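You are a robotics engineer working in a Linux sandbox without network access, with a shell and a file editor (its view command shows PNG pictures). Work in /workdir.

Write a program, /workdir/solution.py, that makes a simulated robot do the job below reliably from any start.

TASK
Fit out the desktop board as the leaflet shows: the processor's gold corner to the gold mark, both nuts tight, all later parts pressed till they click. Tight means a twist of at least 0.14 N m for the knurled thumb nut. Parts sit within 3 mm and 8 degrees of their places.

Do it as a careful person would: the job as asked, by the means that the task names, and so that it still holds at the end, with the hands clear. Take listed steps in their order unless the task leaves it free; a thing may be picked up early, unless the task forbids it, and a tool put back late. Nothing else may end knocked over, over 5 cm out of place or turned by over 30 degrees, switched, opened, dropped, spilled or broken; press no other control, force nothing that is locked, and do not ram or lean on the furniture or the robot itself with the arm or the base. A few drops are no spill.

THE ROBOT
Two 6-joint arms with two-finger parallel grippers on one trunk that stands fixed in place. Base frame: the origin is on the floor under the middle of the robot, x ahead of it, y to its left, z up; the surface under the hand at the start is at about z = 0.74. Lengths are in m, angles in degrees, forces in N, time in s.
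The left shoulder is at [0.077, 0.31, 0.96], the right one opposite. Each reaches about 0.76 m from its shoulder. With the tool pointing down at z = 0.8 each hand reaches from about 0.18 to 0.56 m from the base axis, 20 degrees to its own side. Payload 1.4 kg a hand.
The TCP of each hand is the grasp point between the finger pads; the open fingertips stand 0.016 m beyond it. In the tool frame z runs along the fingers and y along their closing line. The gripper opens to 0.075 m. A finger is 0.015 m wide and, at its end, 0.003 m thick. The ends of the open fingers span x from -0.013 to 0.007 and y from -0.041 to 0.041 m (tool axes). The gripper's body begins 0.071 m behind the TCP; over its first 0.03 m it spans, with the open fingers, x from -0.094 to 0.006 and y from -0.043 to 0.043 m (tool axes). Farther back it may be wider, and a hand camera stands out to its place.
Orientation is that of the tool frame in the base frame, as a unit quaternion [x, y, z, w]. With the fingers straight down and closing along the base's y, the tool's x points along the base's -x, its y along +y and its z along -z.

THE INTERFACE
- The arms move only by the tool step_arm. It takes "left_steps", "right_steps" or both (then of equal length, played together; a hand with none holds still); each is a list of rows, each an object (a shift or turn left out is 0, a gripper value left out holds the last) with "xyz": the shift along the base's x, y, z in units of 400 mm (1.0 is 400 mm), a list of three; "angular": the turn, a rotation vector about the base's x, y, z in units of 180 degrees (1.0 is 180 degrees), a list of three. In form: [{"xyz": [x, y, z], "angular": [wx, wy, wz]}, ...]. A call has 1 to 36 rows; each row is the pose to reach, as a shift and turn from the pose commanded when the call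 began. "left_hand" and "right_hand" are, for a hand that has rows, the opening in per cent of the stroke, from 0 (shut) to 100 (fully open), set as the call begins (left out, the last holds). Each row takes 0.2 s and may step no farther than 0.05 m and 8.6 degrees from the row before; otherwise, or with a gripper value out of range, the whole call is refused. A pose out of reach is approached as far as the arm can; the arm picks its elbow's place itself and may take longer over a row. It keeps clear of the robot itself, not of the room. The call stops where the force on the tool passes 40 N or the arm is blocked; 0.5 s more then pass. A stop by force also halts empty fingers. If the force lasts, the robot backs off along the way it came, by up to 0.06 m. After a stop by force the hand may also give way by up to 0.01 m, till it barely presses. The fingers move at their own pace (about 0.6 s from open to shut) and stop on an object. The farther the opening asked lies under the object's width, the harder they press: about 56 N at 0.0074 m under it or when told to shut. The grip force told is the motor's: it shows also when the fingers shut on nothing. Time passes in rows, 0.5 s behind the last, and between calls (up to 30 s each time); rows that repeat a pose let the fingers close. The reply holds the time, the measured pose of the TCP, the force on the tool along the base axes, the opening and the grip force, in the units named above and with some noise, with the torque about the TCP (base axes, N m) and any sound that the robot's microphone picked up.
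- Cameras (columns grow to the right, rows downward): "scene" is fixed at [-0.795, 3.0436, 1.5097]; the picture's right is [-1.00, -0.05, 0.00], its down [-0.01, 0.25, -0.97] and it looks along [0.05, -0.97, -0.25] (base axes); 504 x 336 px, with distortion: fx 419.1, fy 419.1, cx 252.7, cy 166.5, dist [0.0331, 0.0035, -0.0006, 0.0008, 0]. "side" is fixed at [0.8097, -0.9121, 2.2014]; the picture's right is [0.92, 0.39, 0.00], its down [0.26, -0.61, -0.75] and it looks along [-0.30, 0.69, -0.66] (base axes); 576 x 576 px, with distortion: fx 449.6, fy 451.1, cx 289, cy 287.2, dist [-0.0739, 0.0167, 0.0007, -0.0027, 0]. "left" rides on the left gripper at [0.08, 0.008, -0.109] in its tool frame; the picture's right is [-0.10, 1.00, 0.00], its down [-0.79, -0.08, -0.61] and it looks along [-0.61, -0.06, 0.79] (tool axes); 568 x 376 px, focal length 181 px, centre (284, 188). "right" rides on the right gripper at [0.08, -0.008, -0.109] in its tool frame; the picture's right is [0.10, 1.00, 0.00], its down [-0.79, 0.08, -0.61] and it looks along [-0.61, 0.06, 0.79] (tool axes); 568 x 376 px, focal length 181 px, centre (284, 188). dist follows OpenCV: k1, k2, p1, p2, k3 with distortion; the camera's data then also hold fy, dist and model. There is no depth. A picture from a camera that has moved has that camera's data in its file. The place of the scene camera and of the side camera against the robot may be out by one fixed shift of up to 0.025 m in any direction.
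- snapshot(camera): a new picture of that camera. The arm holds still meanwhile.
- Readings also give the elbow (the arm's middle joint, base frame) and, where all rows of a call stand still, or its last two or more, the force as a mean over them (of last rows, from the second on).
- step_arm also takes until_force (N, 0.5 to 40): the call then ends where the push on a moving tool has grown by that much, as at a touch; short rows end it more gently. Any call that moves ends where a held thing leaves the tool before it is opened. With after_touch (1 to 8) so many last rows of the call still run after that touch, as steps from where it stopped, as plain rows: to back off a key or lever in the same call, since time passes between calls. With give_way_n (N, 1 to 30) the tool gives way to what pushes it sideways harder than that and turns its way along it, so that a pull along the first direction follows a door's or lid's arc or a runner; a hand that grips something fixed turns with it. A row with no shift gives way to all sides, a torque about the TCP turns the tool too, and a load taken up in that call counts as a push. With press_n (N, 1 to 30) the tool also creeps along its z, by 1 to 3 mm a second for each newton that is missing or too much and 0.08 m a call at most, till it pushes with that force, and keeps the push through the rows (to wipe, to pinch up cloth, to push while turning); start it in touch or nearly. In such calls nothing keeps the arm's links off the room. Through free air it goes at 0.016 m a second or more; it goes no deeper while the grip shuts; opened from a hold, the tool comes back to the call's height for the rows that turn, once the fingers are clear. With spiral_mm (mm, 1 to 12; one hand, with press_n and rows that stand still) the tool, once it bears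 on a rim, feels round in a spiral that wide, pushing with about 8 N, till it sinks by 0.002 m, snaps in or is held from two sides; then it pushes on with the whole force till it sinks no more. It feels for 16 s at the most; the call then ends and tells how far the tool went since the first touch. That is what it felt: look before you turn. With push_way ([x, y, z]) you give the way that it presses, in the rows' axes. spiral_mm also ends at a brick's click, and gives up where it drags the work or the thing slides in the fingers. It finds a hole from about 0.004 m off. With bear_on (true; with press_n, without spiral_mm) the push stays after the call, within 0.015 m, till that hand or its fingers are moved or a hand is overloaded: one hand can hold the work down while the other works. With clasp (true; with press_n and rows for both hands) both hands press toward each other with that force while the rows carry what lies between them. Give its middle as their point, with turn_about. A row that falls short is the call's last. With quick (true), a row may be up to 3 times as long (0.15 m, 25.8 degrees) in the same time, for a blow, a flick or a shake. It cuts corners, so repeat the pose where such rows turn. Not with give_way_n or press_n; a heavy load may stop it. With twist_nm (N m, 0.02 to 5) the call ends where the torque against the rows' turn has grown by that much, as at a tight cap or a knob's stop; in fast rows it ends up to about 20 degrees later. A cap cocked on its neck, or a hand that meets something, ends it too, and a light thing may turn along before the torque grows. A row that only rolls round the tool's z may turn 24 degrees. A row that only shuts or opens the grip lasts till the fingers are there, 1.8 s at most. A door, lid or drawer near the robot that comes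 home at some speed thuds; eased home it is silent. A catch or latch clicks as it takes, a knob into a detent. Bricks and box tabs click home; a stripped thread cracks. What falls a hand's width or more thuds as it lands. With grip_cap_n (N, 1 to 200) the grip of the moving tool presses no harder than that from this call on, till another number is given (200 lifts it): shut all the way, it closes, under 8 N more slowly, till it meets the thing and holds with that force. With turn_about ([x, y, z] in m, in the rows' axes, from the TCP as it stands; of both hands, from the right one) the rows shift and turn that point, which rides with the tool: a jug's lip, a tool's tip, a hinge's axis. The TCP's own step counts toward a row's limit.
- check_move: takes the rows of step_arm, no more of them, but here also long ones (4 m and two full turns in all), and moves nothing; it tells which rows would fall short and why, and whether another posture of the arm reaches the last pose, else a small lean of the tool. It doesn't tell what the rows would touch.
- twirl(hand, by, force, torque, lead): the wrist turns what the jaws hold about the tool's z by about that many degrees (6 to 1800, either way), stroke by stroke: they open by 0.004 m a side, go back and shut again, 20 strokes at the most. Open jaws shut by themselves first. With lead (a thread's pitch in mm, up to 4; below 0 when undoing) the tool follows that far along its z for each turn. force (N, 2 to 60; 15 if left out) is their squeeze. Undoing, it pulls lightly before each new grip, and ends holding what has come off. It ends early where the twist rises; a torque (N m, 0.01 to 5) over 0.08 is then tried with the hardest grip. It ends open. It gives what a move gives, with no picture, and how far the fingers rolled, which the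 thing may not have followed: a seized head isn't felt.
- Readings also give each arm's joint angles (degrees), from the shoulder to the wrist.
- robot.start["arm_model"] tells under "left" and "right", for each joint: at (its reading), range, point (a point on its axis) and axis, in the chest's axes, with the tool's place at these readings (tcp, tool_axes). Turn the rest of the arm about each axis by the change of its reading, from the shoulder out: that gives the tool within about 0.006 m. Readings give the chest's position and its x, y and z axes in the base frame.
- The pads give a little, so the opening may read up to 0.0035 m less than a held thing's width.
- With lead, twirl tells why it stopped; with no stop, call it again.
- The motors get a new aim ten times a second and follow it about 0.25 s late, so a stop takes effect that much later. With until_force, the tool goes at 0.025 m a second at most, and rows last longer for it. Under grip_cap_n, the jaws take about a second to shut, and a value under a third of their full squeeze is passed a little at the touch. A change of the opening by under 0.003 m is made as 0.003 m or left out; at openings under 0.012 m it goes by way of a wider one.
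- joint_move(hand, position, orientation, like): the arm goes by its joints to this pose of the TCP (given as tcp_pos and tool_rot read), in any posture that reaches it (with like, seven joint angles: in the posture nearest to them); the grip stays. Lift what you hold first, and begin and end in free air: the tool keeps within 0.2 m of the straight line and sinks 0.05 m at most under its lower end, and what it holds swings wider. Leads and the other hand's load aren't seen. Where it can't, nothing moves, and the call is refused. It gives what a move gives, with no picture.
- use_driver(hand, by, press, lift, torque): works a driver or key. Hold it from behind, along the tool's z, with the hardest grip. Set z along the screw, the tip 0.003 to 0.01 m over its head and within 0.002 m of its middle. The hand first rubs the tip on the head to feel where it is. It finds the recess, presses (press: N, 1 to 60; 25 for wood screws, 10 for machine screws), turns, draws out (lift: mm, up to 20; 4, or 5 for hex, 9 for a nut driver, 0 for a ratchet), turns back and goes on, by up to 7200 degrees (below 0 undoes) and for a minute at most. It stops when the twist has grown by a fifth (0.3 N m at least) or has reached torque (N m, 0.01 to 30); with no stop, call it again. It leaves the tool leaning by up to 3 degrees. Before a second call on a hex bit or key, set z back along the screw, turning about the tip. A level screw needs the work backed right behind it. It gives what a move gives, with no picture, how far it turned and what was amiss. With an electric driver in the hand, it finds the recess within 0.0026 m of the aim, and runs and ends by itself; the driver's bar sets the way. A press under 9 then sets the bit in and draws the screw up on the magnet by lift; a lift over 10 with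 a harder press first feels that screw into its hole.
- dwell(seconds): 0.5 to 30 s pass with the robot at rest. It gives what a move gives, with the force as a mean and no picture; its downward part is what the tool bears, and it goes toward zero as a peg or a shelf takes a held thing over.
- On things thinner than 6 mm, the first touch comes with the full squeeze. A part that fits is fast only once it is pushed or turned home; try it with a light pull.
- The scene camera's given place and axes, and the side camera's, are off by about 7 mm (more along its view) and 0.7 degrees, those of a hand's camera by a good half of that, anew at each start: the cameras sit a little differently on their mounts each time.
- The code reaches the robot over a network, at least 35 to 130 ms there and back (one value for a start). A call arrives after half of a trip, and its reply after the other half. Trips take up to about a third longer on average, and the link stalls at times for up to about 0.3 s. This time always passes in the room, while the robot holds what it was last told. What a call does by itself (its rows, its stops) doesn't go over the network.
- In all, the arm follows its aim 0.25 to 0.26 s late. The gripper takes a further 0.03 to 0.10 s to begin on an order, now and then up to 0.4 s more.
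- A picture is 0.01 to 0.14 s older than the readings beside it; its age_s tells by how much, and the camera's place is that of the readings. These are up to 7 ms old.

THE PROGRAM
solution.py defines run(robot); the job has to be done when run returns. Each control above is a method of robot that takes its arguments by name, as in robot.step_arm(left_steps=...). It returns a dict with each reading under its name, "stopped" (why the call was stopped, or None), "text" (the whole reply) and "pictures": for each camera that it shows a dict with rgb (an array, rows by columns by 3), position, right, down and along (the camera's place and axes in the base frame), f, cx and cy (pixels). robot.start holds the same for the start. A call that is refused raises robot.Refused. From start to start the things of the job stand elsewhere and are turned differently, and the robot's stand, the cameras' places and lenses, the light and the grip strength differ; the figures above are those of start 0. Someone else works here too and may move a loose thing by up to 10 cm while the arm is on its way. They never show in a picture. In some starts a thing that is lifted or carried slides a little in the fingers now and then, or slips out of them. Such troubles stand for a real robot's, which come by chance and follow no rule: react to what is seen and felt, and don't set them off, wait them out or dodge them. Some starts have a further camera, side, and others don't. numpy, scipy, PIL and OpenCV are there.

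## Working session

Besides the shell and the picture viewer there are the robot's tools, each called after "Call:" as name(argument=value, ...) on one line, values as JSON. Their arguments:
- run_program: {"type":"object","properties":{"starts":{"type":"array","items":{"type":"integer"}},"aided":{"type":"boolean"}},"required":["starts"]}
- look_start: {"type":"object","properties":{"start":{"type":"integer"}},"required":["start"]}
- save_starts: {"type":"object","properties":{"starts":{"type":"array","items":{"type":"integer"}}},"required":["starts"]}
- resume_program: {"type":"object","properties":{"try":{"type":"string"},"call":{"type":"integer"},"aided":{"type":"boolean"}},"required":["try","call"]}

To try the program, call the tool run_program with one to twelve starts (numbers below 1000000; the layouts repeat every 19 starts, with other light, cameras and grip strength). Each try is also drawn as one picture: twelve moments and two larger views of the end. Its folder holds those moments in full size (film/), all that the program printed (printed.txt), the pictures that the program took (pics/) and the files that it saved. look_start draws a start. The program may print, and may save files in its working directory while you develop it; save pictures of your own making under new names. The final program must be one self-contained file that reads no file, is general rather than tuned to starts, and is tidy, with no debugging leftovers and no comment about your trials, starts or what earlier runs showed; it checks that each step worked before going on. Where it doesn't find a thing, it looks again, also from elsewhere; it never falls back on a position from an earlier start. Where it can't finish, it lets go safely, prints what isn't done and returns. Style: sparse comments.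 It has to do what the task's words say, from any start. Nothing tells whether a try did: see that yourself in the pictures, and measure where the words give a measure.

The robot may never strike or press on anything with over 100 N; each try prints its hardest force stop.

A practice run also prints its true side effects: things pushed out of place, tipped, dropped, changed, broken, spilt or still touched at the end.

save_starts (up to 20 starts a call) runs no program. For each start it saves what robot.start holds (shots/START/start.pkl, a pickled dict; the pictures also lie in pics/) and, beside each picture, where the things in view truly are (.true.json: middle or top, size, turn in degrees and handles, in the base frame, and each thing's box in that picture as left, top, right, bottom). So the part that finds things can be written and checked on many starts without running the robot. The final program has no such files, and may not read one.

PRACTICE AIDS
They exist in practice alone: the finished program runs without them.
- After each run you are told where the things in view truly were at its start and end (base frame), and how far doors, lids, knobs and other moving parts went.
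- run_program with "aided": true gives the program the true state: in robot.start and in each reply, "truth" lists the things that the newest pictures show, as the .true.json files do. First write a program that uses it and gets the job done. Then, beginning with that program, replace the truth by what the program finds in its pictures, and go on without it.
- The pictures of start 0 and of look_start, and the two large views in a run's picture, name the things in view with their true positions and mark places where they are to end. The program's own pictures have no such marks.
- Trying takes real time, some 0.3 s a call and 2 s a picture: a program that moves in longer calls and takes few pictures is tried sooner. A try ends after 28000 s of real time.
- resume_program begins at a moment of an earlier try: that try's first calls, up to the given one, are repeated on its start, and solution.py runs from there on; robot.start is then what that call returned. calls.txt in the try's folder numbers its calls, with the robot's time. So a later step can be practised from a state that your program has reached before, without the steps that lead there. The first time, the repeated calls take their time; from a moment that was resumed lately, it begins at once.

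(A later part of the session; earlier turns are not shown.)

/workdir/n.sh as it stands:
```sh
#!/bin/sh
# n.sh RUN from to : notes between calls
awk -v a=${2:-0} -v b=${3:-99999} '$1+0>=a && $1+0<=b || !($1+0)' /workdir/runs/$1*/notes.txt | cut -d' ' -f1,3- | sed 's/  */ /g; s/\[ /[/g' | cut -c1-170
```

```bash
cd /workdir && cat src/n_look.py
```

```text
# ---------------------------------------------------------------- looking

LOOK_ALIKE = {'thumb nut', 'buzzer'}
HARD_TO_SEE = {'long heat sink', 'drive heat sink', 'clock cell', 'video card'}


def about(T, point, covariance):
    """The covariance of a pose from one about a point, both in the outer axes."""
    A = carry(T[:3, 3] - point)
    return A @ covariance @ A.T


def lying_doubt(part, T, across, up, tilt, yaw):
    if part.sight is not part.kind:
        tilt, yaw = 0.2, 0.8
    return about(T, apply(T, part.model.middle), spread(np.array([across, across, up]), np.array([tilt, tilt, yaw])))


class Lookout:
    """Both hands as carriers of cameras."""

    def __init__(self, robot):
        self.cal = Calibration({side: nominal_mount(side) for side in SIDE})
        self.hands = {side: Hand(robot, side, self.cal) for side in SIDE}
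        for side, hand in self.hands.items():
            hand.other = self.hands[OTHER[side]]
        self.steps, self.scene, self.watching = leaflet(), None, False
        self.kinds = [kind for step in self.steps for kind in step]

    def go(self, hand, T, terrain, opening=None):
        self.watching = False
        hand.other.park(terrain)
        hand.travel(T, terrain, opening)

    def sight_fingers(self, view):
        """Tells the calibration where the camera sits, from the fingers in its picture."""
        camera, blocked = view.camera, view.blocked
        view.camera, view.blocked = self.cal.mount(view.side), blocked | (np.arange(HEIGHT) >= 232)[:, None]
        fit = Fit(fingers(view.opening), np.eye(4), spread(8, 0.8), [view],
                  rounds=(1, 1) if self.cal.fingers[view.side] else (3, 2, 1, 1))
        if fit.share > 0.6:
            noise = np.linalg.inv(fit.information + np.linalg.inv(spread(30, 5))) + spread(0.2, 0.2)
            self.cal.add_fingers(view.side, inv(view.camera) @ fit.T, np.linalg.inv(noise))
            self.cal.solve()
        view.camera, view.blocked = camera, blocked

    def sight_board(self, hand):
        """Takes a picture for the calibration and for finding things."""
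        view, cal = hand.look(), self.cal
        self.sight_fingers(view)
        hand.frame(view)
        if cal.sightings[hand.side]:
            fit = Fit(BOARD, cal.board, 4 * view.doubt, [view], view.hand, (2, 1, 1))
        else:
            fit = max((Fit(BOARD, cal.board, view.doubt, [view], view.hand, (3, 2, 2, 1, 1), T)
                       for T in search_board(view)[:2] + [cal.board]), key=lambda f: f.share)
        note('sight', hand.side, fit.share, fit.count)
        if fit.share > 0.55 and fit.count > 60:
            cal.add_board(view, fit)
            view.board = inv(view.camera) @ fit.T
            cal.solve(3)
        return view

    def board_in(self, hand, view):
        """Fits the board to a picture. The hand keeps the last pose that it made out from its present place."""
        scene, held = self.scene, [(h.part.model, h.load) for h in self.hands.values() if h.part is not None]
        start, fits = scene.board if hand.board is None else hand.board, []
        shift = start @ inv(scene.board)
        others = view.hand + held + [(model, shift @ T) for model, T in scene.things()]
        for doubt, rounds in ((spread(1, 0.1), (2, 1, 1)), (spread(4, 0.4), (4, 3, 2, 1, 1))):
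            if not fits or fits[0].share < 0.58:
                fits.append(Fit(BOARD, scene.board, 4 * view.doubt + doubt, [view], others, rounds, start))
        fit = max(fits, key=lambda f: f.share + 0.03 * (f is fits[0]))
        hand.board = fit.T if fit.share > 0.33 and fit.count > 40 else start
        note('board', fit.share, fit.count, difference(fit.T, scene.board), len(fits))
        return fit

    def look(self, hand):
        """A picture taken in free air, which also serves the calibration."""
        view = hand.look()
        fit = self.board_in(hand, view)
        if fit.share > 0.6 and fit.count > 150:
            relative = inv(view.camera) @ fit.T
            self.cal.add_board(view, fit)
            self.cal.solve(1)
            hand.frame(view)
            hand.board = view.camera @ relative
        return view

    def unsteadiness(self, view, T):
        """The covariance of a pose, as a picture shows it, that comes from the doubt about the camera's place."""
        return about(T, self.cal.board[:3, 3], view.doubt)

    def viewpoints(self, hand, terrain, target, distance):
        """Free poses of the tool that show a place, each with its readings and the cost of its distance and posture."""
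        radial, mount = np.arctan2(*(target - shoulder(hand.side))[1::-1]), self.cal.mount(hand.side)
        yaw, tilt, roll, right, down, far = np.random.default_rng(0).uniform(
            (-50 * DEG, -20 * DEG, -108 * DEG, -0.8, -0.75, 0), (50 * DEG, 70 * DEG, 108 * DEG, 0.8, -0.2, 1), (12000, 6)).T
        R, far = pointing(radial + yaw, tilt, roll), 1 + 1.3 * far ** 2
        sight = (R @ mount[:3, :3] @ np.c_[right, down, 1 + 0 * far][..., None])[..., 0]
        sight /= norm(sight)[:, None]
        T = pose(R, target - sight * (distance * far)[:, None] - R @ mount[:3, 3])
        q, room = self.cal.reach(hand.side, T)
        cost = 2 * (far - 1) + 0.6 * right ** 2 + 2 * (down + 0.3) ** 2 + 0.1 * norm(q - hand.q) + 0.1 * abs(roll)
        ok = np.flatnonzero(room > 6 * DEG)
        ok = ok[terrain.headroom(T[ok], hand.balls(0.075)[::2]) > hand.ROOM + 0.001]
        return T[ok], q[ok], cost[ok], sight[ok]

    def viewpoint(self, hand, terrain, target, distance, unlike=(), along=Z):
        """The cost and the tool's pose for a steep, free view of a place, unlike some others and fairly along an axis."""
        T, _, cost, sight = self.viewpoints(hand, terrain, target, distance)
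        ray = target - sight[:, None] * np.linspace(0.03, distance, 25)[:, None]
        cost = cost + 4 * (1 + sight[:, 2]) + 3 * (terrain.distance(ray).min(1) < 0.003) + 6 * lack(abs(sight @ along), 0.75)
        for view in unlike:
            cost += 3 * lack(norm(target - sight * distance - view.camera[:3, 3]), distance)
        return (cost.min(), T[cost.argmin()]) if len(cost) else (np.inf, None)

    def crossing_view(self, holder, tool, terrain, unlike=()):
        """The other tool's pose for a view of the held part that adds the most to the holder's own, if there is one."""
        hand, kind, load = holder.other, holder.part.kind, tool @ holder.grasp.G[0]
        target, mount = apply(load, kind.model.middle * (1, 1, 0.7)), self.cal.mount(holder.other.side)
        T, q, cost, sight = self.viewpoints(hand, terrain, target, 0.13 + 0.5 * kind.radius)
        own = target - (tool @ self.cal.mount(holder.side))[:3, 3]
        cost = cost / 2 - np.log(1.01 - (sight @ own / norm(own)) ** 2) + 2 * lack(-sight[:, 2], 0.5)
        for other in unlike:
            cost += 4 * lack(norm((T @ mount)[:, :3, 3] - (other @ mount)[:3, 3]), 0.12)
        ok = np.argsort(cost)
        ok = ok[hand.room(q[ok], terrain, 0.075, 0.035) > hand.ROOM][:600] if len(ok) else ok
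        seen = in_view(kind, load, (T[ok] @ mount)[:, :3, 3], [(tool, holder.opening)], terrain)
        return T[ok[np.argmin(cost[ok] - 2 * np.log(seen + 0.01))]] if len(ok) else None

    def table_places(self, side):
        return apply(self.cal.board, np.array([(0.12, 0.2, 0), (0.2, 0.3, 0), (0.08, 0.37, 0), (-0.16, 0.33, 0), (-0.17, 0.1, 0)]) * (1, SIDE[side], 1))

    def survey(self):
        cal, views = self.cal, []
        overhead = Terrain([], 0.83)
        self.hands['left'].drive([self.hands['left'].parking])
        for side in ('right', 'left'):
            hand, s = self.hands[side], SIDE[side]
            hand.travel(pose(pointing(-15 * s * DEG, 25 * DEG), (0.44, 0.09 * s - 0.05, 0.95)), overhead)
            views.append(self.sight_board(hand))
            for yaw, tilt, roll, (x, y, z) in ((45, 10, -50, (-0.07, 0.07, 0.9)), (10, 45, 20, (0.05, 0.09, 0.9)),
                                               (30, 15, 80, (-0.08, 0.1, 0.91))):
                T = pose(pointing(-s * yaw * DEG, tilt * DEG, -s * roll * DEG), cal.board[:3, 3] * (1, 1, 0) + (x, s * y, z))
                while cal.reach(side, T)[1] < 6 * DEG:
                    T = shifted(T, 0.03 * (shoulder(side) - T[:3, 3]) * (1, 1, 0))
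                hand.travel(T, overhead)
                views.append(self.sight_board(hand))
            if len(cal.sightings[side]) < 2:
                raise Stuck('the board was not found')
            terrain = Terrain([(Model([box((160, 400), 640, (0, 300), WHITE)]), cal.board)], 0.825)
            for place in self.table_places(side):
                hand.travel(self.viewpoint(hand, terrain, place, 0.22)[1], terrain)
                views.append(self.sight_board(hand))
            hand.park(terrain)
        for view in views:
            self.hands[view.side].frame(view)
        self.scene = Scene(cal.board, self.kinds, views)
        self.take_stock(views)

    def take_stock(self, views):
        """Finds all loose parts anew, with closer looks at what is in doubt or was out of sight."""
        scene, visited = self.scene, [np.zeros(3)]
        loose = [part for part in scene.parts if part.state == 'loose']
        scene.find(loose, views)
        for rounds in range(4):
            before = len(views)
            note('stock', ' '.join('%s(%d,%d)%.2f' % (p.kind.name[:6], *p.middle[:2] * 1e3, p.trust) if p.T is not None else p.kind.name + '?' for p in loose))
            for part in loose:
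                if part.T is not None and part.trust < (1 if part.kind.name in LOOK_ALIKE else 0.45):
                    close = self.close_up(part, ())
                    views = views + close
                    if close and not self.examine(part, close):
                        part.trust = 0
            if rounds < 3 and any(part.trust < 0.3 for part in loose):
                scene.find([part for part in loose if part.trust < 0.3], views)
                for place in sorted(scene.unexplained(views), key=lambda p: p[1]) * any(part.trust < 0.3 for part in loose):
                    if norm(np.array(visited) - place).min() > 0.045:
                        visited.append(place)
                        views = views + self.glance(place, 0.16)
                scene.find([part for part in loose if part.trust < 0.3], views)
            if len(views) == before:
                break

    def glance(self, place, distance, *wishes):
        """A picture of a place from close by, with the free hand that sees it best, as a list of one or none."""
        terrain = self.scene.terrain()
        (_, T), hand = min(((self.viewpoint(hand, terrain, place, distance, *wishes), hand) for hand in self.hands.values()
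                            if hand.part is None), key=lambda o: o[0][0] + norm(place - shoulder(o[1].side)))
        if T is None:
            return []
        self.go(hand, T, terrain, 0.075)
        return [self.look(hand)]

    def close_up(self, part, unlike):
        along = part.T[:3, 2] if part.kind.name == 'buzzer' else Z
        return self.glance(part.middle, 0.125 + 0.7 * part.kind.radius, unlike, along)

    def best_fit(self, part, views, place, reach, but):
        """The merit of the part's best fit near a place, which is over 1 if it passes, and its pose."""
        scene, kind, around = self.scene, part.kind, self.scene.around(but)
        others, guesses = lambda view: view.hand + around, [(part.T, 1)]
        doubts = {'home': ((3, 0.7, 0.5, 1.5), (7, 1, 2, 3)), 'astray': ((2, 2, 3, 3), (6, 4, 12, 12)),
                  'loose': ((3, 0.7, 1.5, 6), (5, 1, 4, 12))}[part.state]
        if part.state == 'loose':
            found = scene.search(kind, views, place, reach + 0.15 * kind.radius, scene.hider(but), 4)
            guesses = [(scene.settle(kind, T), share) for T, _, share in found if share > max(0.12, found[0][2] - 0.25)]
        fits = [(seek(part.sight, T, *[lying_doubt(part, T, *doubt) + self.unsteadiness(views[0], T) for doubt in doubts], views, others), share) for T, share in guesses]
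        fits.sort(key=lambda f: -f[0].worth - 0.5 * f[1])
        note('examine', kind.name, [(f.look, f.share, share) for f, share in fits], fits and fits[0][0].T, fits and err(part, fits[0][0].T), view=views[-1], show=[(part.model, f.T) for f, _ in fits])
        if not fits or not fits[0][0].sure or fits[0][0].look + fits[0][1] / 2 < 0.65:
            return 0, None
        fit, strict = fits[0][0], part.state == 'loose' and kind.name not in HARD_TO_SEE
        return (fit.look + fit.share / 2) / (0.95 if strict else 0.72), dot_up(kind, fit.T, views, others)

    def examine(self, part, views):
        """Sets the part's pose from close pictures, or that of another part that turns out to lie there. Tells whether it is there."""
        place, rivals = part.middle, {}
        found = [(*self.best_fit(part, views, place, 0.006, [part]), part)]
        if part.state == 'loose' and found[0][0] < 1.25:
            for other in sorted(self.scene.parts, key=lambda p: -p.trust):
                alike = {part.kind.name, other.kind.name} <= LOOK_ALIKE
                if other.state == 'loose' and other.kind is not part.kind and (alike or other.T is None and other.kind.name not in HARD_TO_SEE):
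                    rivals[other.kind] = other
            found += [(*self.best_fit(other, views, place, 0.014, [part, other]), other) for other in rivals.values()]
        merit, T, winner = max(found, key=lambda f: f[0] - 0.12 * (f[2] is not part))
        if merit < 1 + 0.12 * (winner is not part):
            return False
        winner.T, winner.trust = T, 1
        if winner is not part:
            part.decoys.append(place)
            part.lose(part.last)
        return winner is part

    def locate(self, part):
        """Sets the part's pose from close by. Where it isn't found, the search goes wider and wider."""
        scene, views, wider = self.scene, [], 0
        for tries in range(12):
            if part.T is not None:
                place, close = part.middle, []
                for _ in range(2):
                    close = self.close_up(part, close) if part.T is not None else []
                    views += close
                    scene.review(close, part)
                    if close and self.examine(part, close):
                        return
                if part.state == 'home' and tries == 0:
                    pad = scene.pads[part.home[0]][1]
                    views += [view for x in (-0.08, 0.08) for view in self.glance(apply(pad, x * X), 0.24)]
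                    scene.find_pad(part.home[0], views, scene.grounds(views))
                    note('pad', difference(scene.pads[part.home[0]][1], pad))
                else:
                    part.decoys += [place] * (part.state == 'loose')
                    part.lose(place if wider == 0 else part.last)
            elif wider == 0 and part.last is not None:
                wider, views = 1, views + self.glance(part.last, 0.26)
            elif wider == 1:
                wider = 2
                for shift in 0.08 * np.array([X, Y, -X, -Y]):
                    views += self.glance(part.last + shift, 0.2)
            else:
                if wider > 3:
                    part.decoys = []
                if wider > 5:
                    break
                self.take_stock([view for side in SIDE for place in self.table_places(side) for view in self.glance(place, 0.22)])
                views, wider = [], wider + 2
            if part.T is None and views:
                scene.find([p for p in scene.parts if p.T is None], views)
                note('refind', part.T)
        raise Stuck('the %s was not found' % part.kind.name)

    def in_hand(self, hand, views, around):
        """Measures how the hand holds its part. The first view is its own."""
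        kind, tool, n = hand.part.kind, views[0].tool, len(views)
        axes, T, others = np.kron(np.eye(2), tool[:3, :3]), tool @ hand.prior, lambda view: view.hand + around
        doubts = [about(T, apply(tool, ANCHOR), axes @ spread(np.array(shift), np.array(angle)) @ axes.T) for shift, angle in (
            ((1.2 * n, 0.4, n), (0.5 * n, 1.5, 0.5 * n)), ((4, 0.6, 4), (3, 7, 3)))]
        fit = seek(kind, T, *doubts, views, others)
        for view in views: note('in hand', '%.2f/%.2f/%.1f' % (fit.look, fit.share, fit.seen) + '!' * fit.surprise, difference(inv(tool) @ fit.T, hand.prior), view=view, show=[(hand.part.model, fit.T)])
        if fit.surprise and not fit.sure:
            hand.grasp.G[0] = hand.prior
            return fit
        righted = dot_up(kind, fit.T, views, others)
        hand.grasp.G[0] = inv(tool) @ righted
        if fit.surprise or righted is not fit.T:
            hand.prior = hand.grasp.G[0].copy()
        return fit

    def watch(self, holder, tool, terrain, unlike=()):
        """Sets the free hand where its camera shows the held part from another side."""
        hand, T = holder.other, self.crossing_view(holder, tool, terrain, unlike)
        note('watch', T)
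        self.watching = T is not None
        if self.watching:
            hand.travel(T, terrain, 0.075)

    def side_views(self, hand, board):
        """The watching hand's picture, if there is one, placed to agree with this pose of the board."""
        if not self.watching:
            return []
        view = hand.other.look()
        fit = self.board_in(hand.other, view)
        shift = board @ inv(hand.other.board)
        view.camera, view.hand[0] = shift @ view.camera, (view.hand[0][0], shift @ view.tool)
        return [view] * bool(fit.share > 0.45 and fit.count > 80)

    def sight_seat(self, hand, free=False):
        """Measures the held part and the board together. Tells the board's pose and the part's fit."""
        view, scene = self.look(hand) if free else hand.look(), self.scene
        if not free:
            self.board_in(hand, view)
        board = hand.board
        seated = [(p.model, board @ inv(scene.board) @ p.T) for p in scene.parts if p.state == 'seated']
        return board, self.in_hand(hand, [view] + self.side_views(hand, board), [(BOARD, board)] + seated)
```

```bash
cd /workdir && cat src/o_pick.py
```

```text
# ---------------------------------------------------------------- taking hold

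EASY_REACH, DRAG_FORCE, HIDDEN = 0.63, 4, 0.15


def squared(G, planned):
    """A measured grasp as the closing fingers leave it: centred between them and square to them."""
    miss = planned @ inv(G)
    slip, turned = ANCHOR - apply(miss, ANCHOR), -rotvec(miss[:3, :3])[1]
    return pose(ry(turned), ANCHOR + slip * (1, 0, 1)) @ shifted(planned, -ANCHOR)


class Beside:
    """The room beside a hand that holds a part in the air."""

    def __init__(self, terrain, hand):
        self.terrain, self.hand, self.from_tool, self.from_part = terrain, hand, inv(hand.tool), inv(hand.load)

    def clearance(self, poses, balls):
        points, model = apply(poses, balls[:, :3]), self.hand.part.model
        beyond = abs(apply(self.from_part, points) - model.middle) - (model.high - model.low) / 2
        gaps = np.min([*hand_distance(apply(self.from_tool, points), self.hand.opening), norm(np.maximum(beyond, 0))], 0)
        return np.minimum((gaps - balls[:, 3]).min(1), self.terrain.clearance(poses, balls))

    def way_out(self, T, opening):
        """How far open fingers have to draw back to be clear."""
        depths = np.arange(0.008, 0.06, 0.002)
        swept = np.vstack([opened(FINGER_BALLS, opening * share) for share in (0, 0.5, 1)])
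        clear = self.clearance(T @ pose(p=-np.outer(depths, Z)), swept) > 0.005
        return depths[clear.argmax() if clear.any() else -1]


class Handler(Lookout):
    """Picks parts up, passes them from hand to hand and lays them down."""

    library = {}

    def grasps(self, kind):
        if kind not in self.library:
            self.library = {kind: grasps_of(kind)}
        return self.library[kind]

    def planner(self, part):
        return Planner(self.cal, self.scene, part, self.grasps(part.kind))

    def widest(self, T, grasp, terrain, least):
        """The widest opening for a grasp that leaves the fingers room."""
        slacks = np.linspace(min(least, grasp.play[0]), grasp.play[0], 6)
        room = terrain.clearance(shifted(T, 0.004 * Z), opened(FINGER_BALLS, grasp.width[0] + slacks))
        return min(grasp.width[0] + slacks[np.argmax(np.minimum(np.minimum(room, 0.006), slacks / 2) + 0.01 * slacks)], 0.075)

    def approach(self, hand, part, grasp, room, way, depth, doubts, around, safe):
        """Brings the open fingers round a part from depth away. Tells whether they got there."""
        prior, short = part.T, 0
        weights = np.array([1, min(0.005 / max(hand.opening - grasp.width[0], 0.001), 1), 1])
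        for tries in range(6):
            view = self.look(hand)
            fit = seek(part.sight, prior, *[doubt + 2 * self.unsteadiness(view, prior) for doubt in doubts], [view], lambda v: v.hand + around)
            note('again', '%.2f/%.2f/%.1f' % (fit.look, fit.share, fit.seen) + '!' * fit.surprise, difference(fit.T, prior), err(part, fit.T), 1e3 * np.sqrt(np.diag(self.unsteadiness(view, prior))[:3]), view=view, show=[(part.model, fit.T)])
            part.T = fit.T if fit.sure or not fit.surprise else part.T
            if part.kind.apart(part.T, prior)[0] > 0.012 or not safe(fit):
                return False
            T = part.T @ inv(grasp.G[0])
            hand.run_in(T, room, way, depth)
            miss = apply(inv(T) @ hand.tool, ANCHOR) - ANCHOR
            note('arrive', miss)
            if norm(miss * weights) < 0.0015 + 0.0003 * tries:
                return True
            short += (T[:3, :3] @ miss) @ way < -0.003
            hand.glide(shifted(T, -way * (depth + 0.008)), 0.012)
            if short > 2:
                break
        return False

    def close(self, hand, part, grasp, T, bounds):
        """Shuts the fingers on the part at the pose T. Tells whether they hold it at its width."""
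        held = hand.shut()
        note('shut', hand.opening, grasp.width, hand.reply[hand.side + '_finger_force'])
        if not held or not bounds[0] < hand.opening - grasp.width[0] < bounds[1]:
            return False
        hand.part, part.state = part, 'held'
        hand.prior = squared(inv(hand.tool) @ T, grasp.G[0])
        hand.grasp = Grasps(hand.prior[None].copy(), grasp.width, grasp.cost, grasp.play)
        return True

    def descend(self, hand, part, grasp, opening, depth):
        """Comes down on a lying part from depth above. Tells whether the fingers got there."""
        terrain = self.scene.terrain()
        self.go(hand, shifted(part.T @ inv(grasp.G[0]), (depth + 0.012) * Z), terrain, opening)
        home = part.state == 'home'
        doubts = [lying_doubt(part, part.T, *doubt) for doubt in ((2, 0.8, 0.7, 1.5), (6, 1, 2, 2 if home else 8))]
        return self.approach(hand, part, grasp, terrain, -Z, depth, doubts, self.scene.around([part]),
                             lambda fit: fit.sure or fit.seen < HIDDEN or home and fit.look > 0.35 and not fit.surprise)

    def lift(self, hand, part, entry, grasp, around, over=0.0008):
        """Comes down on a part as entry says, and lifts it in a grasp. Tells the hand if it then holds the part."""
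        kind, terrain, T = part.kind, self.scene.terrain(), part.T @ inv(entry.G[0])
        opening, depth = self.widest(T, entry, around, PICKING), np.arange(0.008, 0.07, 0.004)
        depth = depth[np.argmax(terrain.clearance(shifted(T, np.outer(depth, Z)), hand_balls(opening + 0.004)) - 0.007 > -depth / 15)]
        depth = max(depth, apply(part.T, kind.hull)[:, 2].max() - apply(T, FINGER_BALLS[:, :3])[:, 2].min() + 0.003)
        note('pick', kind.name, hand.side, T, entry.width[0], opening, depth)
        if not self.descend(hand, part, entry, opening, depth):
            return None
        held = self.close(hand, part, grasp, part.T @ inv(entry.G[0]) @ grasp.G[0], (-0.0048 - over, over))
        if not held:
            hand.grip(opening)
        hand.glide(shifted(hand.tool, (depth + 0.012) * Z))
        return hand if held else None

    def pick(self, part, planner):
        """Takes the part from where it lies. Tells the hand that holds it, if one does."""
        grasps, kind, loose = planner.grasps, part.kind, planner.loose
        poses = part.T @ kind.twins[:1 if kind.turns else None]
        standing = kind.name == 'video card' and part.state == 'home'
        ways = [grasps] + [grasps.leaning(angle * DEG) for angle in (12, 20, 28) if standing]
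        rate = lambda side, choice: rate_stations(self.cal, side, choice, poses, planner.terrain, PICKING, loose)
        pinches = np.where((grasps.width < 0.0015) & (part.T[2, 2] < 0.9), np.inf, 0)
        rated = {side: np.array([rate(side, way)[0] + way.cost + pinches for way in ways]) for side in SIDE}
        step = planner.best({side: (grasps, rated[side].min(0), planner.ends[side] - grasps.cost) for side in SIDE})
        note('plan', step.cost, step.taker is not None, step.rest is not None)
        far = min(norm((part.middle - shoulder(side))[:2]) for side in SIDE) - EASY_REACH
        if far > 0.02 and step.cost > min(ends.min() for ends in planner.ends.values()) + 11 and self.drag(part, planner.terrain):
            return None
        if step.side is None:
            return self.move_aside(part, planner.terrain)
        k = np.argmin(abs(grasps.G - step.grasp.G).sum((1, 2)))
        way = ways[rated[step.side][:, k].argmin()]
        part.T = poses[rate(step.side, way[[k]])[1][0]]
        hand = self.lift(self.hands[step.side], part, way[[k]], step.grasp, planner.terrain, 0.0008 if way is grasps else 0.006)
        if hand is None:
            grasps.shun(step.grasp.G[0])
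        return hand

    def draggings(self, hand, part, terrain):
        """The ways to draw a part toward a shoulder, each as its cost, the hand, the touch on the part, and the shift."""
        middle, outline, loose = part.middle, apply(part.T, part.kind.hull), self.scene.loose(part)
        own, floor, home = Terrain([(Model(part.kind.body), part.T)]), outline[:, 2].min(), shoulder(hand.side)
        radial = np.arctan2(*(middle - home)[1::-1])
        R = pointing(*[g.ravel() for g in np.meshgrid(radial + np.arange(-30, 31, 10) * DEG, np.arange(20, 67, 3) * DEG,
                                                      np.arange(-105, 106, 15) * DEG)])
        tips = FINGER_BALLS[(R[:, 2] @ FINGER_BALLS[:, :3].T).argmin(1), :3]
        R, tips = R[tips[:, 2] > 0.014], tips[tips[:, 2] > 0.014]
        for way in rz(radial + np.arange(105, 256, 15) * DEG) @ X:
            shifts = np.outer(np.arange(0.005, 0.111, 0.005), way)
            free = terrain.height(outline + shifts[:, None], 3).max(1) < floor + 0.002
            aside = abs(apply(inv(self.scene.board), outline + shifts[:, None])[..., 1] - self.scene.mat[:, 1].mean()).max(1)
            shifts = shifts[np.cumprod(free & (aside <= max(aside[0], np.ptp(self.scene.mat[:, 1]) / 2 - 0.005))) > 0]
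            spots = middle - np.outer(np.arange(-0.02, 0.021, 0.003), way)
            spots[:, 2] = own.height(spots)
            spots = spots[own.height(spots[:, None] + 0.004 * np.array([X, Y, -X, -Y])).min(1) > outline[:, 2].max() - 0.005]
            left = np.maximum(norm((middle + shifts - home)[:, :2]), EASY_REACH - 0.02)
            if not len(spots) or not len(left) or left.min() > norm((middle - home)[:2]) - 0.012:
                continue
            G = inv(pose(R, spots[:, None] + 0.002 * Z - (R @ tips[..., None])[..., 0])).reshape(-1, 4, 4) @ part.T
            foot = (outline[outline[:, 2] < floor + 0.0015] @ way).max() - spots @ way
            tipping = 5 * lack(foot, 0.008 + 0.7 * (spots[:, 2] - floor)) + 30 * norm((spots - middle)[:, :2])
            touches = Grasps(G, np.zeros(len(G)), np.repeat(tipping, len(R)) + 40 * left.min(), np.zeros(len(G)))
            for share in (0, 1, 0.5):
                T = shifted(part.T, share * shifts[left.argmin()])[None]
                touches.cost = touches.cost + rate_stations(self.cal, hand.side, touches, T, terrain, 0, loose, 1)[0]
                touches = touches[np.argsort(touches.cost)[:np.isfinite(touches.cost).sum()][:300]]
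                if not len(touches):
                    break
            else:
                yield touches.cost[0], hand, touches[[0]], shifts[left.argmin()]

    def drag(self, part, terrain):
        """Draws a far part nearer with the shut fingertips on its top. Tells whether there was a way to try it."""
        found = [way for hand in self.hands.values() for way in self.draggings(hand, part, terrain)]
        if not found:
            return False
        _, hand, touch, shift = min(found, key=lambda f: f[0])
        note('drag', hand.side, _, part.T @ inv(touch.G[0]), shift)
        if self.descend(hand, part, touch, 0, 0.008):
            point = apply(hand.tool, ANCHOR)
            hand.push(DRAG_FORCE, point, hand.sink(0.003, point))
            path = hand.line(hand.tool, shifted(hand.tool, shift), 0.005)
            hand.drive(hand.ahead(path) + np.array([hand.bearing(-DRAG_FORCE * Z, point, q) - hand.aim_for(q) for q in path[1:]]))
            note('dragged', apply(hand.tool, ANCHOR) - point, hand.force)
            part.T = shifted(part.T, (apply(hand.tool, ANCHOR) - point) * (1, 1, 0))
            hand.relax(apply(hand.tool, ANCHOR))
        hand.glide(shifted(hand.tool, 0.025 * Z))
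        return True

    def move_aside(self, part, terrain):
        """Takes a part that lies awkwardly in whatever way it can be had, and lays it down within easy reach."""
        found, middle, corners = [], part.middle, np.vstack([apply(part.T, solid.corners) for solid in part.kind.body])
        yaw, tilt, roll, rise = [g.ravel() for g in np.meshgrid(
            np.arange(-30, 31, 5) * DEG, np.arange(0, 59, 2) * DEG, np.arange(-90, 91, 15) * DEG, np.arange(0, 9, 1.5) * MM)]
        for hand in self.hands.values():
            R = pointing(np.arctan2(*(middle - shoulder(hand.side))[1::-1]) + yaw, tilt, roll)
            width = np.ptp(R[:, :, 1] @ corners.T, axis=1)
            G = inv(pose(R, middle + np.outer(rise - 0.001, Z) - R @ ANCHOR)) @ part.T
            holds = Grasps(G, width, 300 * rise + 60 * width + 6 * abs(R[:, 2, 1]), np.minimum(0.075 - width, 0.016))[width < WIDEST]
            cost = rate_stations(self.cal, hand.side, holds, part.T[None], terrain, PICKING)[0] + holds.cost if len(holds) else []
            found += [(cost[k], hand, holds[[k]]) for k in varied(np.array(cost), 10)[:1]]
        if not found:
            raise Stuck('the %s lies out of reach' % part.kind.name)
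        _, hand, hold = min(found, key=lambda f: f[0])
        if self.lift(hand, part, hold, hold, terrain, 0.012):
            self.lay_down(hand)

    def hand_over(self, giver, step, terrain):
        """Passes the part to the other hand. Tells whether that has taken it."""
        taker, part, scene = giver.other, giver.part, self.scene
        self.go(giver, step.meeting, terrain)
        own = self.in_hand(giver, [giver.look()], scene.around())
        part.T, width, unknown = giver.load, step.taker.width[0], own.covariance * 2
        T, expected = part.T @ inv(step.taker.G[0]), part.T
        opening, room = width + min(HANDING, step.taker.play[0]), Beside(terrain, giver)
        depth = room.way_out(T, opening)
        note('hand over', giver.side, giver.tool, T, width, depth, hands_apart(giver.grasp, step.taker))
        doubt = unknown + about(part.T, part.middle, spread(1.8, 1.2))

        def safe(fit):
            slip = unknown @ np.linalg.solve(doubt, difference(part.T, expected))
            giver.grasp.G[0] = giver.prior = inv(giver.tool) @ moved(expected, slip)
            return (fit.sure or own.sure) and hands_apart(giver.grasp, step.taker)[0] > 0.0008

        if hands_apart(giver.grasp, step.taker)[0] < 0.0008:
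            return False
        try:
            taker.travel(T @ pose(p=-max(STAND_OFF, depth + 0.015) * Z), terrain, opening)
        except Stuck:
            note('no way to meet')
            return False
        taken = (self.approach(taker, part, step.taker, room, T[:3, 2], depth, (doubt, 6 * doubt), scene.around(), safe)
                 and self.close(taker, part, step.taker, part.T, (-0.003, 0.0015) if part.kind.turns else (-0.0016, 0)))
        keeper, leaver = (taker, giver) if taken else (giver, taker)
        leaver.part = None
        leaver.grip(giver.grasp.width[0] + min(HANDING, giver.grasp.play[0]) if taken else opening)
        depth = Beside(terrain, keeper).way_out(leaver.tool, leaver.opening)
        leaver.glide(leaver.tool @ pose(p=-max(STAND_OFF, depth + 0.015) * Z))
        leaver.park(terrain)
        return taken

    def release(self, hand, T, terrain, state):
        part, hand.part, hand.droop = hand.part, None, np.zeros(6)
        hand.grip(self.widest(hand.tool, hand.grasp, terrain, LETTING_GO))
        part.T, part.state = T, state
        depth = apply(T, part.kind.hull)[:, 2].max() - apply(hand.tool, FINGER_BALLS[:, :3])[:, 2].min()
        hand.glide(shifted(hand.tool, (depth + 0.02) * Z))

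    def set_down(self, hand, T, terrain):
        self.go(hand, shifted(T, 0.012 * Z) @ inv(hand.grasp.G[0]), terrain)
        hand.sink(hand.load[2, 3] - T[2, 3] + 0.001, T[:3, 3])
        note('lay down', T, hand.load)
        self.release(hand, T, terrain, 'loose')

    def lay_down(self, hand):
        """Puts the held part on a free place of the mat or the rack: on a rest if it can, else as low as the fingers allow."""
        kind, planner, yaws = hand.part.kind, self.planner(hand.part), np.arange(12)[:, None] * 30 * DEG
        spots = planner.spots(0.025)
        spots = spots[np.argsort(norm(spots - shoulder(hand.side) * (1, 0.7, 1) - 0.38 * X))[:60]]
        steady, others = [np.vstack([kind.lying(rest, yaws, spots).reshape(-1, 4, 4) for rest in rests]) for rests in (kind.steady, RESTS)]
        upright = np.vstack([pose(pointing(yaw, 15 * DEG), spots) for yaw in yaws[:, 0]]) @ hand.grasp.G[0]
        outline = np.vstack([kind.hull, apply(inv(hand.grasp.G[0]), opened(FINGER_BALLS, hand.opening)[:, :3])])
        upright[:, 2, 3] = np.tile(spots[:, 2], 12) - (outline @ upright[0, 2, :3]).min()
        for poses in map(planner.free, (steady, others, upright)):
            cost = rate_holds(self.cal, hand.side, hand.grasp, shifted(poses, 0.002 * Z), planner.terrain, LETTING_GO, planner.loose)
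            if np.isfinite(cost).any():
                return self.set_down(hand, poses[cost.argmin()], planner.terrain)
        raise Stuck('there is no place to lay the %s down' % kind.name)
```

```bash
cd /workdir && cat src/j_scene.py src/h_seek.py; cat t119.py
```

```text
# ---------------------------------------------------------------- what lies where

class Scene:
    def __init__(self, board, kinds, views):
        self.board, self.views = board, list(views)
        self.parts = [Part(kind, k) for kind in kinds for k in range(len(kind.seats))]
        self.yaws = np.arctan2(board[1, 0], board[0, 0]) + np.arange(-16, 16.1, 1) * DEG
        self.pads, self.walls = [], []
        self.find_ground()

    def things(self, but=()):
        return [(p.model, p.T) for p in self.parts if p.T is not None and p.state != 'held' and p not in but]

    def around(self, but=()):
        return [(BOARD, self.board)] + self.pads + self.things(but)

    def terrain(self, but=()):
        return Terrain(self.around(but) + self.walls)

    def loose(self, but):
        """The room beside the parts that a touch would shift or topple."""
        return Terrain(self.things([p for p in self.parts if p is but or p.state == 'seated']), 0)

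    def covered(self, view):
        return view.blocked | outline_mask(view.camera, bodies_of([(BOARD, self.board)] + view.hand + self.walls), 1)

    def backdrop(self, view):
        """The pixels that show the hand, the board or what is beyond the table."""
        if view.backdrop is None:
            sight = rays(view.camera, np.stack(np.indices((HEIGHT, WIDTH), np.float32)[::-1], -1))
            ground = view.camera[:3, 3] + sight * ((TABLE_Z - view.camera[2, 3]) / np.minimum(sight[..., 2:], -1e-6))
            ground = (ground - self.board[:3, 3]) @ self.board[:3, :2]
            within = lambda low, high: ((ground > low) & (ground < high)).all(-1)
            pads = outline_mask(view.camera, bodies_of(self.pads))
            rim = np.ones((5, 5))
            zones = (within(self.mat[0] - 0.008, self.mat[1] + 0.008) & (cv2.erode(pads, rim) == 0), cv2.dilate(pads, rim) > 0,
                     ~within(self.mat[0] + 0.008, self.mat[1] - 0.008) & (cv2.erode(pads, rim) == 0))
            view.strange = strangeness(view, zones)
            view.backdrop = self.covered(view) | ~within(*self.table)
        return view.backdrop

    def hider(self, but=()):
        bodies, masks = bodies_of(self.things(but)), {}

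        def hidden(view):
            if view not in masks:
                masks[view] = self.backdrop(view) | outline_mask(view.camera, bodies, 1)
            return masks[view]
        return hidden

    def grounds(self, views):
        """A chart of some views, with how much the mat, a pad and the bare table show at each place of it."""
        chart = Chart(views, TABLE_Z + 0.003, self.covered)
        seen = [tones(v.crop((0, 0, WIDTH, HEIGHT))) for v in views]
        mat, pink = [chart.blend([np.float32(likeness(s, colour * 0.9, 0.35, 0.2) > -4) for s in seen]) for colour in GROUNDS[:2]]
        return chart, mat, pink, [np.clip((-s[..., 2] - 0.135) / 0.06, -1, 1) for s in seen]

    def find_pad(self, k, views, grounds):
        """Finds the rack on the left or the pad on the right, and with it the parts that come on it."""
        (chart, mat, pink, wood), model = grounds, (RACK, PAD)[k]
        local = (chart.points - self.board[:3, 3]) @ self.board[:3, :2]
        inside = ((local > self.mat[0] - 0.012) & (local < self.mat[1] + 0.012)).all(-1) & ((local[..., 1] < 0) == k)
        votes = np.where(inside, pink, 0) - mat - np.maximum(chart.blend(wood), 0)
        guesses = [best_place(chart, votes, self.yaws, [(*np.c_[model.low, model.high][:2], 1)])] + [T for _, T in self.pads[k:k + 1]]
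        covariance = spread(np.array([4, 4, 0.05]), np.array([0.05, 0.05, 1.5]))
        clear = clearest(views, guesses[-1][:3, 3], 0.1, self.covered, 3)
        T = max((Fit(model, T, covariance, clear, lambda v: v.hand, (2, 1, 1)) for T in guesses), key=lambda f: f.share * f.count).T
        self.pads[k:k + 1] = [(model, T)]
        self.floor = Terrain([(BOARD, self.board)] + self.pads)
        for part in self.parts:
            if part.state == 'home' and part.home[0] == k:
                part.T = T @ pose(p=np.array(part.home[1]) * MM)

    def find_ground(self):
        """Finds the mat, the two pads on it and the leaflet behind."""
        chart, mat, _, wood = grounds = self.grounds(self.views)
        local = (chart.points - self.board[:3, 3]) @ self.board[:3, :2]
        on_mat = morph(mat > 0.6, cv2.MORPH_OPEN, 0.008) & (abs(local) < (0.3, 0.5)).all(-1)
        low, high = self.mat = np.percentile(local[on_mat], (0.3, 99.7), axis=0)
        for k in (0, 1):
            self.find_pad(k, self.views, grounds)
        bodies = bodies_of(self.things())
        votes = np.maximum(chart.blend(wood, [outline_mask(v.camera, bodies, 3) for v in self.views]), 2 * mat - 1)
        votes *= (local[..., 0] > 0.125) & (abs(local[..., 1]) < 0.36)
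        edge = [((-0.012, 0.05), (-0.235, 0.235), 1), ((0, 0.05), (-0.21, 0.21), -1)]
        self.walls.append((LEAFLET, best_place(chart, votes, self.yaws, edge)))
        self.table = low - (0.03, 0.03), high + (0.16, 0.012)
        self.on_table = ((local > self.table[0]) & (local < self.table[1])).all(-1)

    def level(self, places):
        return self.floor.height(places)

    def settle(self, kind, T):
        """Lets a part sink and tip till it rests on what lies under it."""
        for _ in range(2):
            points, middle = apply(T, kind.hull), apply(T, kind.model.middle)
            slopes = np.c_[np.ones(len(points)), (points - middle)[:, 1::-1] * (1, -1)]
            step = linprog((1, 0, 0), -slopes, points[:, 2] - self.level(points), bounds=[(None, None)] + [(-0.2, 0.2)] * 2).x
            T = pose(rotmat([*step[1:], 0]), middle + step[0] * Z) @ shifted(T, -middle)
        return T

    def search(self, kind, views, place, reach, hidden, most=1):
        """The likeliest poses of a part within reach of a place, each with its score and the share of it that agrees."""
        views = clearest(views, place, kind.radius, hidden, 3)
        match = Match(kind.skin, views, place, 1.5 * kind.radius + reach, hidden)
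        step = max(0.004, kind.radius / 5)
        offsets = np.arange(-int(reach / step), int(reach / step) + 1) * step
        at = place + np.array(list(itertools.product(offsets, offsets, [0])))
        at[:, 2] = np.minimum(self.level(at), TABLE_Z + 0.005)
        starts, odds, found = [], [], []
        for rest in kind.rests:
            turns = kind.turns if rest in ('up', 'down') else 1
            yaws = np.arange(0, 2 * np.pi / turns - 0.01, np.pi / 8) if turns else np.zeros(1)
            poses = kind.lying(rest, yaws[:, None], at)
            score = match.rate(poses.reshape(-1, 4, 4))[0].reshape(len(yaws), -1)
            best = np.argsort(-score.max(1))[:4 + 2 * most]
            starts.append(poses[best, score.argmax(1)[best]])
            odds += [1 if rest in kind.usual else 0.8] * len(best)
        poses, scores = match.climb(np.vstack(starts), step / 2, np.pi / 16)
        for k in np.argsort(-scores * odds):
            if len(found) < most and all(kind.apart(poses[k], f[0])[1] > 25 * DEG for f in found):
                (score,), (area,) = match.rate(poses[[k]])
                (wider,), (wide_area,) = match.rate(poses[[k]], 1.35)
                score = (score - max(0, wider - score + 0.2 * (wide_area - area))) * odds[k]
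                found.append((poses[k], score, score / (area + 0.05 * kind.radius ** 2)))
        return found

    def blobs(self, views, hidden):
        """The places on the table that show something unknown, each with its size, and how well each place is seen."""
        chart = Chart(views, TABLE_Z + 0.01, hidden)
        strange = chart.blend([v.strange for v in views]) * self.on_table
        return peaks(blur(strange, 1) > 0.45, chart, 0.0022, 0.009), chart

    def unexplained(self, views):
        """The places on the mat that show something unknown, or that no view shows well."""
        found, chart = self.blobs(views, self.hider())
        local = (chart.points - self.board[:3, 3]) @ self.board[:3, :2]
        free = self.terrain().height(chart.points) < TABLE_Z + 0.012
        unseen = (chart.seen < 0.08) & free & ((local > self.mat[0]) & (local < self.mat[1])).all(-1) & (abs(local) > 0.13).any(-1)
        gaps = peaks(unseen, chart, 0.007, 0.06)
        return [place for place, size in found if size > 0.004][:5] + [place for place, _ in gaps][:4]

    def review(self, views, but):
        """Checks the loose parts that these views show well, and looks for those that have been moved."""
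        moved_parts = []
        for part in self.parts:
            if views and part is not but and part.state == 'loose' and part.T is not None:
                hidden, view = self.hider([part]), views[0]
                if sharpness(view, part.middle) > 0.4 and in_sight(view, apply(part.T, part.kind.hull), hidden(view)).all():
                    if self.search(part.kind, views, part.middle, 0.006, hidden)[0][2] < 0.1:
                        moved_parts.append(part)
        for part in moved_parts:
            note('gone', part.kind.name, part.middle)
            part.lose(part.middle)
        if views and any(part.T is None for part in self.parts):
            self.find([part for part in self.parts if part.T is None], views, 0.3)

    def find(self, parts, views, least=0.15):
        """Looks for parts all over the table. What explains the most is taken first."""
        for part in parts:
            part.T, part.trust = None, 0
        hidden, found = self.hider(), []
        for place, size in self.blobs(views, hidden)[0]:
            for kind in {p.kind: 0 for p in parts}:
                sizes = np.sort(kind.model.high - kind.model.low)
                if size > 0.12 * sizes[1]:
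                    found.append((kind, *self.search(kind, views, place, 0.005 + 0.25 * kind.radius, hidden)[0], None))
        while found:
            best = max(found, key=lambda f: f[2] * max(f[3], 0))
            found = [f for f in found if f is not best]
            kind, T, score, share, judged = best
            place = apply(T, kind.model.middle)
            waiting = [p for p in parts if p.kind is kind and p.T is None and all(norm(place - d) > 0.012 for d in p.decoys)]
            if share < least or not waiting:
                continue
            if judged is hidden:
                waiting[0].T, waiting[0].trust = T, share
                hidden = self.hider()
            elif all(norm(place - p.middle) > 0.4 * (kind.radius + p.kind.radius) or p.state == 'held'
                     for p in self.parts if p.T is not None):
                found.append((kind, *self.search(kind, views, place, 0.004, hidden)[0], hidden))


# ---------------------------------------------------------------- finding a part's pose from a rough guess

class Pattern:
    """What a part looks like in one view, for rating many poses near a given one."""

    def __init__(self, kind, T, view, others, reach):
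        self.kind, self.camera, self.count = kind, view.camera, 0
        self.frame = frame = window(view.camera, apply(T, kind.model.corners), reach)
        if min(frame[2] - frame[0], frame[3] - frame[1]) < 12:
            return
        colours, face, near, _ = render([(kind.plain, T)], view.camera, frame)
        colours[0] = 400
        drawn = blur(shrink(colours[face], 2), 0.7)
        at, normals = Edges.strongest(drawn, np.ones(drawn.shape[:2], bool), 1, 200)
        if len(at) < 8:
            return
        depth = 1 / np.maximum(cv2.dilate(near, np.ones((7, 7)))[2 * at[:, 1].astype(int), 2 * at[:, 0].astype(int)], 1)
        edges = apply(inv(T), view.camera[:3, 3] + rays(view.camera, at + frame[:2]) * depth[:, None])
        doubled = np.c_[normals[:, 0] ** 2 - normals[:, 1] ** 2, 2 * normals[:, 0] * normals[:, 1]]
        weights = 1 / (np.exp(-norm(at[:, None] - at) ** 2 / 60) * (1.2 + doubled @ doubled.T)).sum(1) ** 0.7
        self.doubled, self.count = np.float32(doubled * weights[:, None] / weights.sum()), len(at)
        inside = np.argwhere(cv2.erode(np.uint8(face > 0), np.ones((3, 3))))
        inside = np.random.default_rng(0).permutation(inside if len(inside) else np.argwhere(face > 0))[:80]
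        faces = apply(inv(T), view.camera[:3, 3] + rays(view.camera, (inside[:, ::-1] - 0.5) / 2 + frame[:2]) / near[tuple(inside.T)][:, None])
        self.points = np.float32(np.vstack([edges, faces]).T)
        palette, self.shades = np.unique(kind.plain.colours[face[tuple(inside.T)] - 1], axis=0, return_inverse=True)
        self.read(view, others, palette)

    def read(self, view, others, palette):
        """Maps of the picture: the way its edges run, how well it goes with each colour, and what hides the part."""
        image, frame = view.crop(self.frame), self.frame
        gx, gy = [cv2.Scharr(blur(np.sqrt(image + 8), 0.7), cv2.CV_32F, *d) / 32 for d in ((1, 0), (0, 1))]
        xx, yy, xy = (gx * gx).sum(2), (gy * gy).sum(2), (gx * gy).sum(2)
        ways = np.dstack([xx - yy, 2 * xy]) / (xx + yy + 0.06)[..., None]
        seen = tones(blur(image, 0.6))
        alike = np.array([np.exp(likeness(seen, 0.8 * colour, 0.7, 0.35, 0.1) / 2) for colour in palette])
        alike -= alike.mean((1, 2), keepdims=True)
        front = render(others, view.camera, frame, 1)[2] + 1000 * np.float32(view.blocked[frame[1]:frame[3], frame[0]:frame[2]])
        border = ((1, 1), (1, 1))
        self.ways = [np.pad(w, border + ((0, 0),)) for w in (1.5 * blur(ways, 1.8), ways)]
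        self.alike, self.front = np.pad(alike, ((0, 0),) + border), np.pad(front, border)

    def rate(self, poses, fine):
        """How well the edges and colours agree, and the share of the edges that is in sight."""
        M, n = np.float32(inv(self.camera) @ poses), self.count
        local = M[:, :3, :3] @ self.points + M[:, :3, 3:]
        near = 1 / np.maximum(local[:, 2], 0.004)
        u, v = [np.clip(local[:, k] * near * FOCAL + np.float32(CENTRE[k] - self.frame[k] + 1.5), 0,
                        self.front.shape[1 - k] - 1).astype(np.int32) for k in (0, 1)]
        shown = self.front[v, u] < near * 1.005
        edges = np.einsum('pnk,nk->pn', self.ways[fine][v[:, :n], u[:, :n]], self.doubled)
        colours = self.alike[self.shades.ravel(), v[:, n:], u[:, n:]] * shown[:, n:]
        return np.array([(edges * shown[:, :n]).sum(1) + colours.mean(1) / 2, shown[:, :n] @ norm(self.doubled)])


def seek(kind, prior, narrow, wide, views, others):
    """The best fit of a part's pose. It most likely lies within the narrow covariance, else within the wide one.

    The fit's look tells how well it agrees with what is in sight, and seen how much of the part that is."""
    root, chance = np.linalg.cholesky(wide), np.random.default_rng(0)
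    place = lambda steps: pose(rotmat(steps @ root[3:].T) @ prior[:3, :3], prior[:3, 3] + steps @ root[:3].T)
    corners = kind.model.boxes.reshape(-1, 3)[::1 + len(kind.model.boxes) // 3]
    pixels = lambda poses: np.hstack([project(v.camera, apply(poses, corners)) for v in views])
    motion = (pixels(place(np.eye(6))) - pixels(prior[None])).reshape(6, -1)
    metric = 2 * motion @ motion.T / motion.shape[1]
    patterns = [Pattern(kind, prior, v, others(v), min(6 + 2 * np.sqrt(np.trace(metric)), 40)) for v in views]
    rated = lambda poses, fine: np.array([np.zeros((2, len(poses)))] + [p.rate(poses, fine) for p in patterns if p.count])

    def rate(steps, fine):
        agreement, seen = rated(place(steps), fine).sum(0) / len(views)
        return agreement - 0.25 * seen - 0.006 * (steps ** 2).sum(1)

    def distinct(steps, scores, apart, count):
        kept = []
        while len(kept) < count and np.isfinite(scores.max()):
            kept.append(scores.argmax())
            gaps = steps - steps[kept[-1]]
            scores = np.where(((gaps @ metric) * gaps).sum(1) < apart ** 2, -np.inf, scores)
        return steps[kept]

    steps = chance.normal(size=(1200, 6)) * np.linspace(0, 1.5, 1200)[:, None]
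    steps = distinct(steps, rate(steps, 0), 2, 30)
    for size, fine, count in ((1.3, 0, 30), (1, 0, 16), (0.7, 1, 16), (0.5, 1, 10), (0.35, 1, 10)):
        shakes = chance.normal(size=(len(steps), 20, 6)) @ np.linalg.cholesky(np.linalg.inv(metric / size ** 2 + 6 * np.eye(6))).T
        tries = steps[:, None] + shakes * np.minimum(np.arange(20) / 10, 1)[:, None]
        scores = rate(tries.reshape(-1, 6), fine).reshape(len(steps), -1)
        steps = distinct(tries[np.arange(len(steps)), scores.argmax(1)], scores.max(1), 1.2, count)
    scores = rate(steps, 1)
    fits = [Fit(kind.model, prior, wide, views, others, (1, 1), T, 0.015) for T in place(steps[scores > scores.max() - 0.08][:2])]
    fits.append(Fit(kind.model, prior, narrow, views, others, (1, 1), None, 0.015))
    for fit in fits:
        agreement, seen = rated(fit.T[None], 1)[..., 0].T
        fit.look, fit.seen, fit.surprise = agreement.sum() / (seen.sum() + 0.08), seen.max(), fit is not fits[-1]
        fit.worth = rate(np.linalg.solve(root, difference(fit.T, prior))[None], 1)[0] + fit.share / 3 - 0.09 * fit.surprise
        fit.sure = fit.look > 0.33 and fit.look + fit.share / 2 > 0.72 + 0.1 * fit.surprise and fit.seen > 0.15
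    return max(fits, key=lambda f: f.worth)


def dot_up(kind, T, views, others):
    """The buzzer's pose, turned end for end if the pictures show its dot on the other end. Other parts stay as they are."""
    vote, model = 0, kind.model
    rings = np.array([r * rz(a * 30 * DEG)[0] for r in (0, 0.001, 0.002, 0.0042) for a in range(12)])
    for view, end in itertools.product(views * (kind.name == 'buzzer'), (1, -1)):
        points = apply(T, rings + model.middle + end * (model.high[2] - model.middle[2]) * Z)
        back, frame = view.camera[:3, 3] - points[0], window(view.camera, points, 2)
        facing = end * T[:3, 2] @ back / norm(back)
        if facing > 0.4 and in_sight(view, points, view.blocked).all():
            u, v = np.round(project(view.camera, points) - frame[:2]).astype(int).T
            if render(others(view), view.camera, frame, 1)[2][v, u].max() < 1 / apply(inv(view.camera), points)[:, 2].min():
                grey = view.crop(frame).mean(2)[v, u]
                vote += end * facing * np.clip(np.log(grey[:36].max() / np.median(grey[36:]) / 1.45), -0.2, 0.3)
                note('dot', end, facing, grey[:36].max(), np.median(grey[36:]))
    return T @ pose(rx(np.pi), 2 * model.middle) if vote < -0.04 else T
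# t119.py RUN state part k call : examine offline
exec(open('/workdir/tools/dev.py').read())
job=job_of(sys.argv[1],sys.argv[2]);p=nth(job,sys.argv[3],int(sys.argv[4]))
for c in sys.argv[5:]:
    c=int(c);S=logs(sys.argv[1],c,c)[0];d,show=[(s[2],s[3]) for s in S if s[0]==c][0];v=view_of(d);job.hands[v.side].frame(v);p.T=show[0][1];p.state='loose'
    t=time.time();print(c,job.examine(p,[v]),round(time.time()-t,1),[(q.kind.name,fmt(q.T),q.trust) for q in job.scene.parts if q.kind.name in LOOK_ALIKE and q.T is not None])
```

```bash
cd /workdir && ./n.sh 042_start84 | grep -n -E "dragged|=====" | head -20; ls runs/042_start84 | head -30
```

```text
27:53 ===== memory stick 0
59:83 ===== memory stick 1
96:113 ===== security module 0
107:127 dragged [-48. 51. -4.1]mm [11.6 2. -0.7]
200:288 ===== buzzer 0
318:447 ===== start button 0
369:492 ===== wireless module 0
519:662 ===== network card 0
584:727 ===== video card 0
after_buzzer.pkl
after_memory_stick.pkl
after_memory_stick1.pkl
after_network_card.pkl
after_security_module.pkl
after_start_button.pkl
after_survey.pkl
after_video_card.pkl
after_wireless_module.pkl
calls.txt
film
film.png
log_00053.pkl
log_00083.pkl
log_00113.pkl
log_00288.pkl
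log_00447.pkl
log_00492.pkl
log_00662.pkl
log_00727.pkl
log_00748.pkl
log_00749.pkl
notes.txt
pics
printed.txt
solution.py
state.pkl
```

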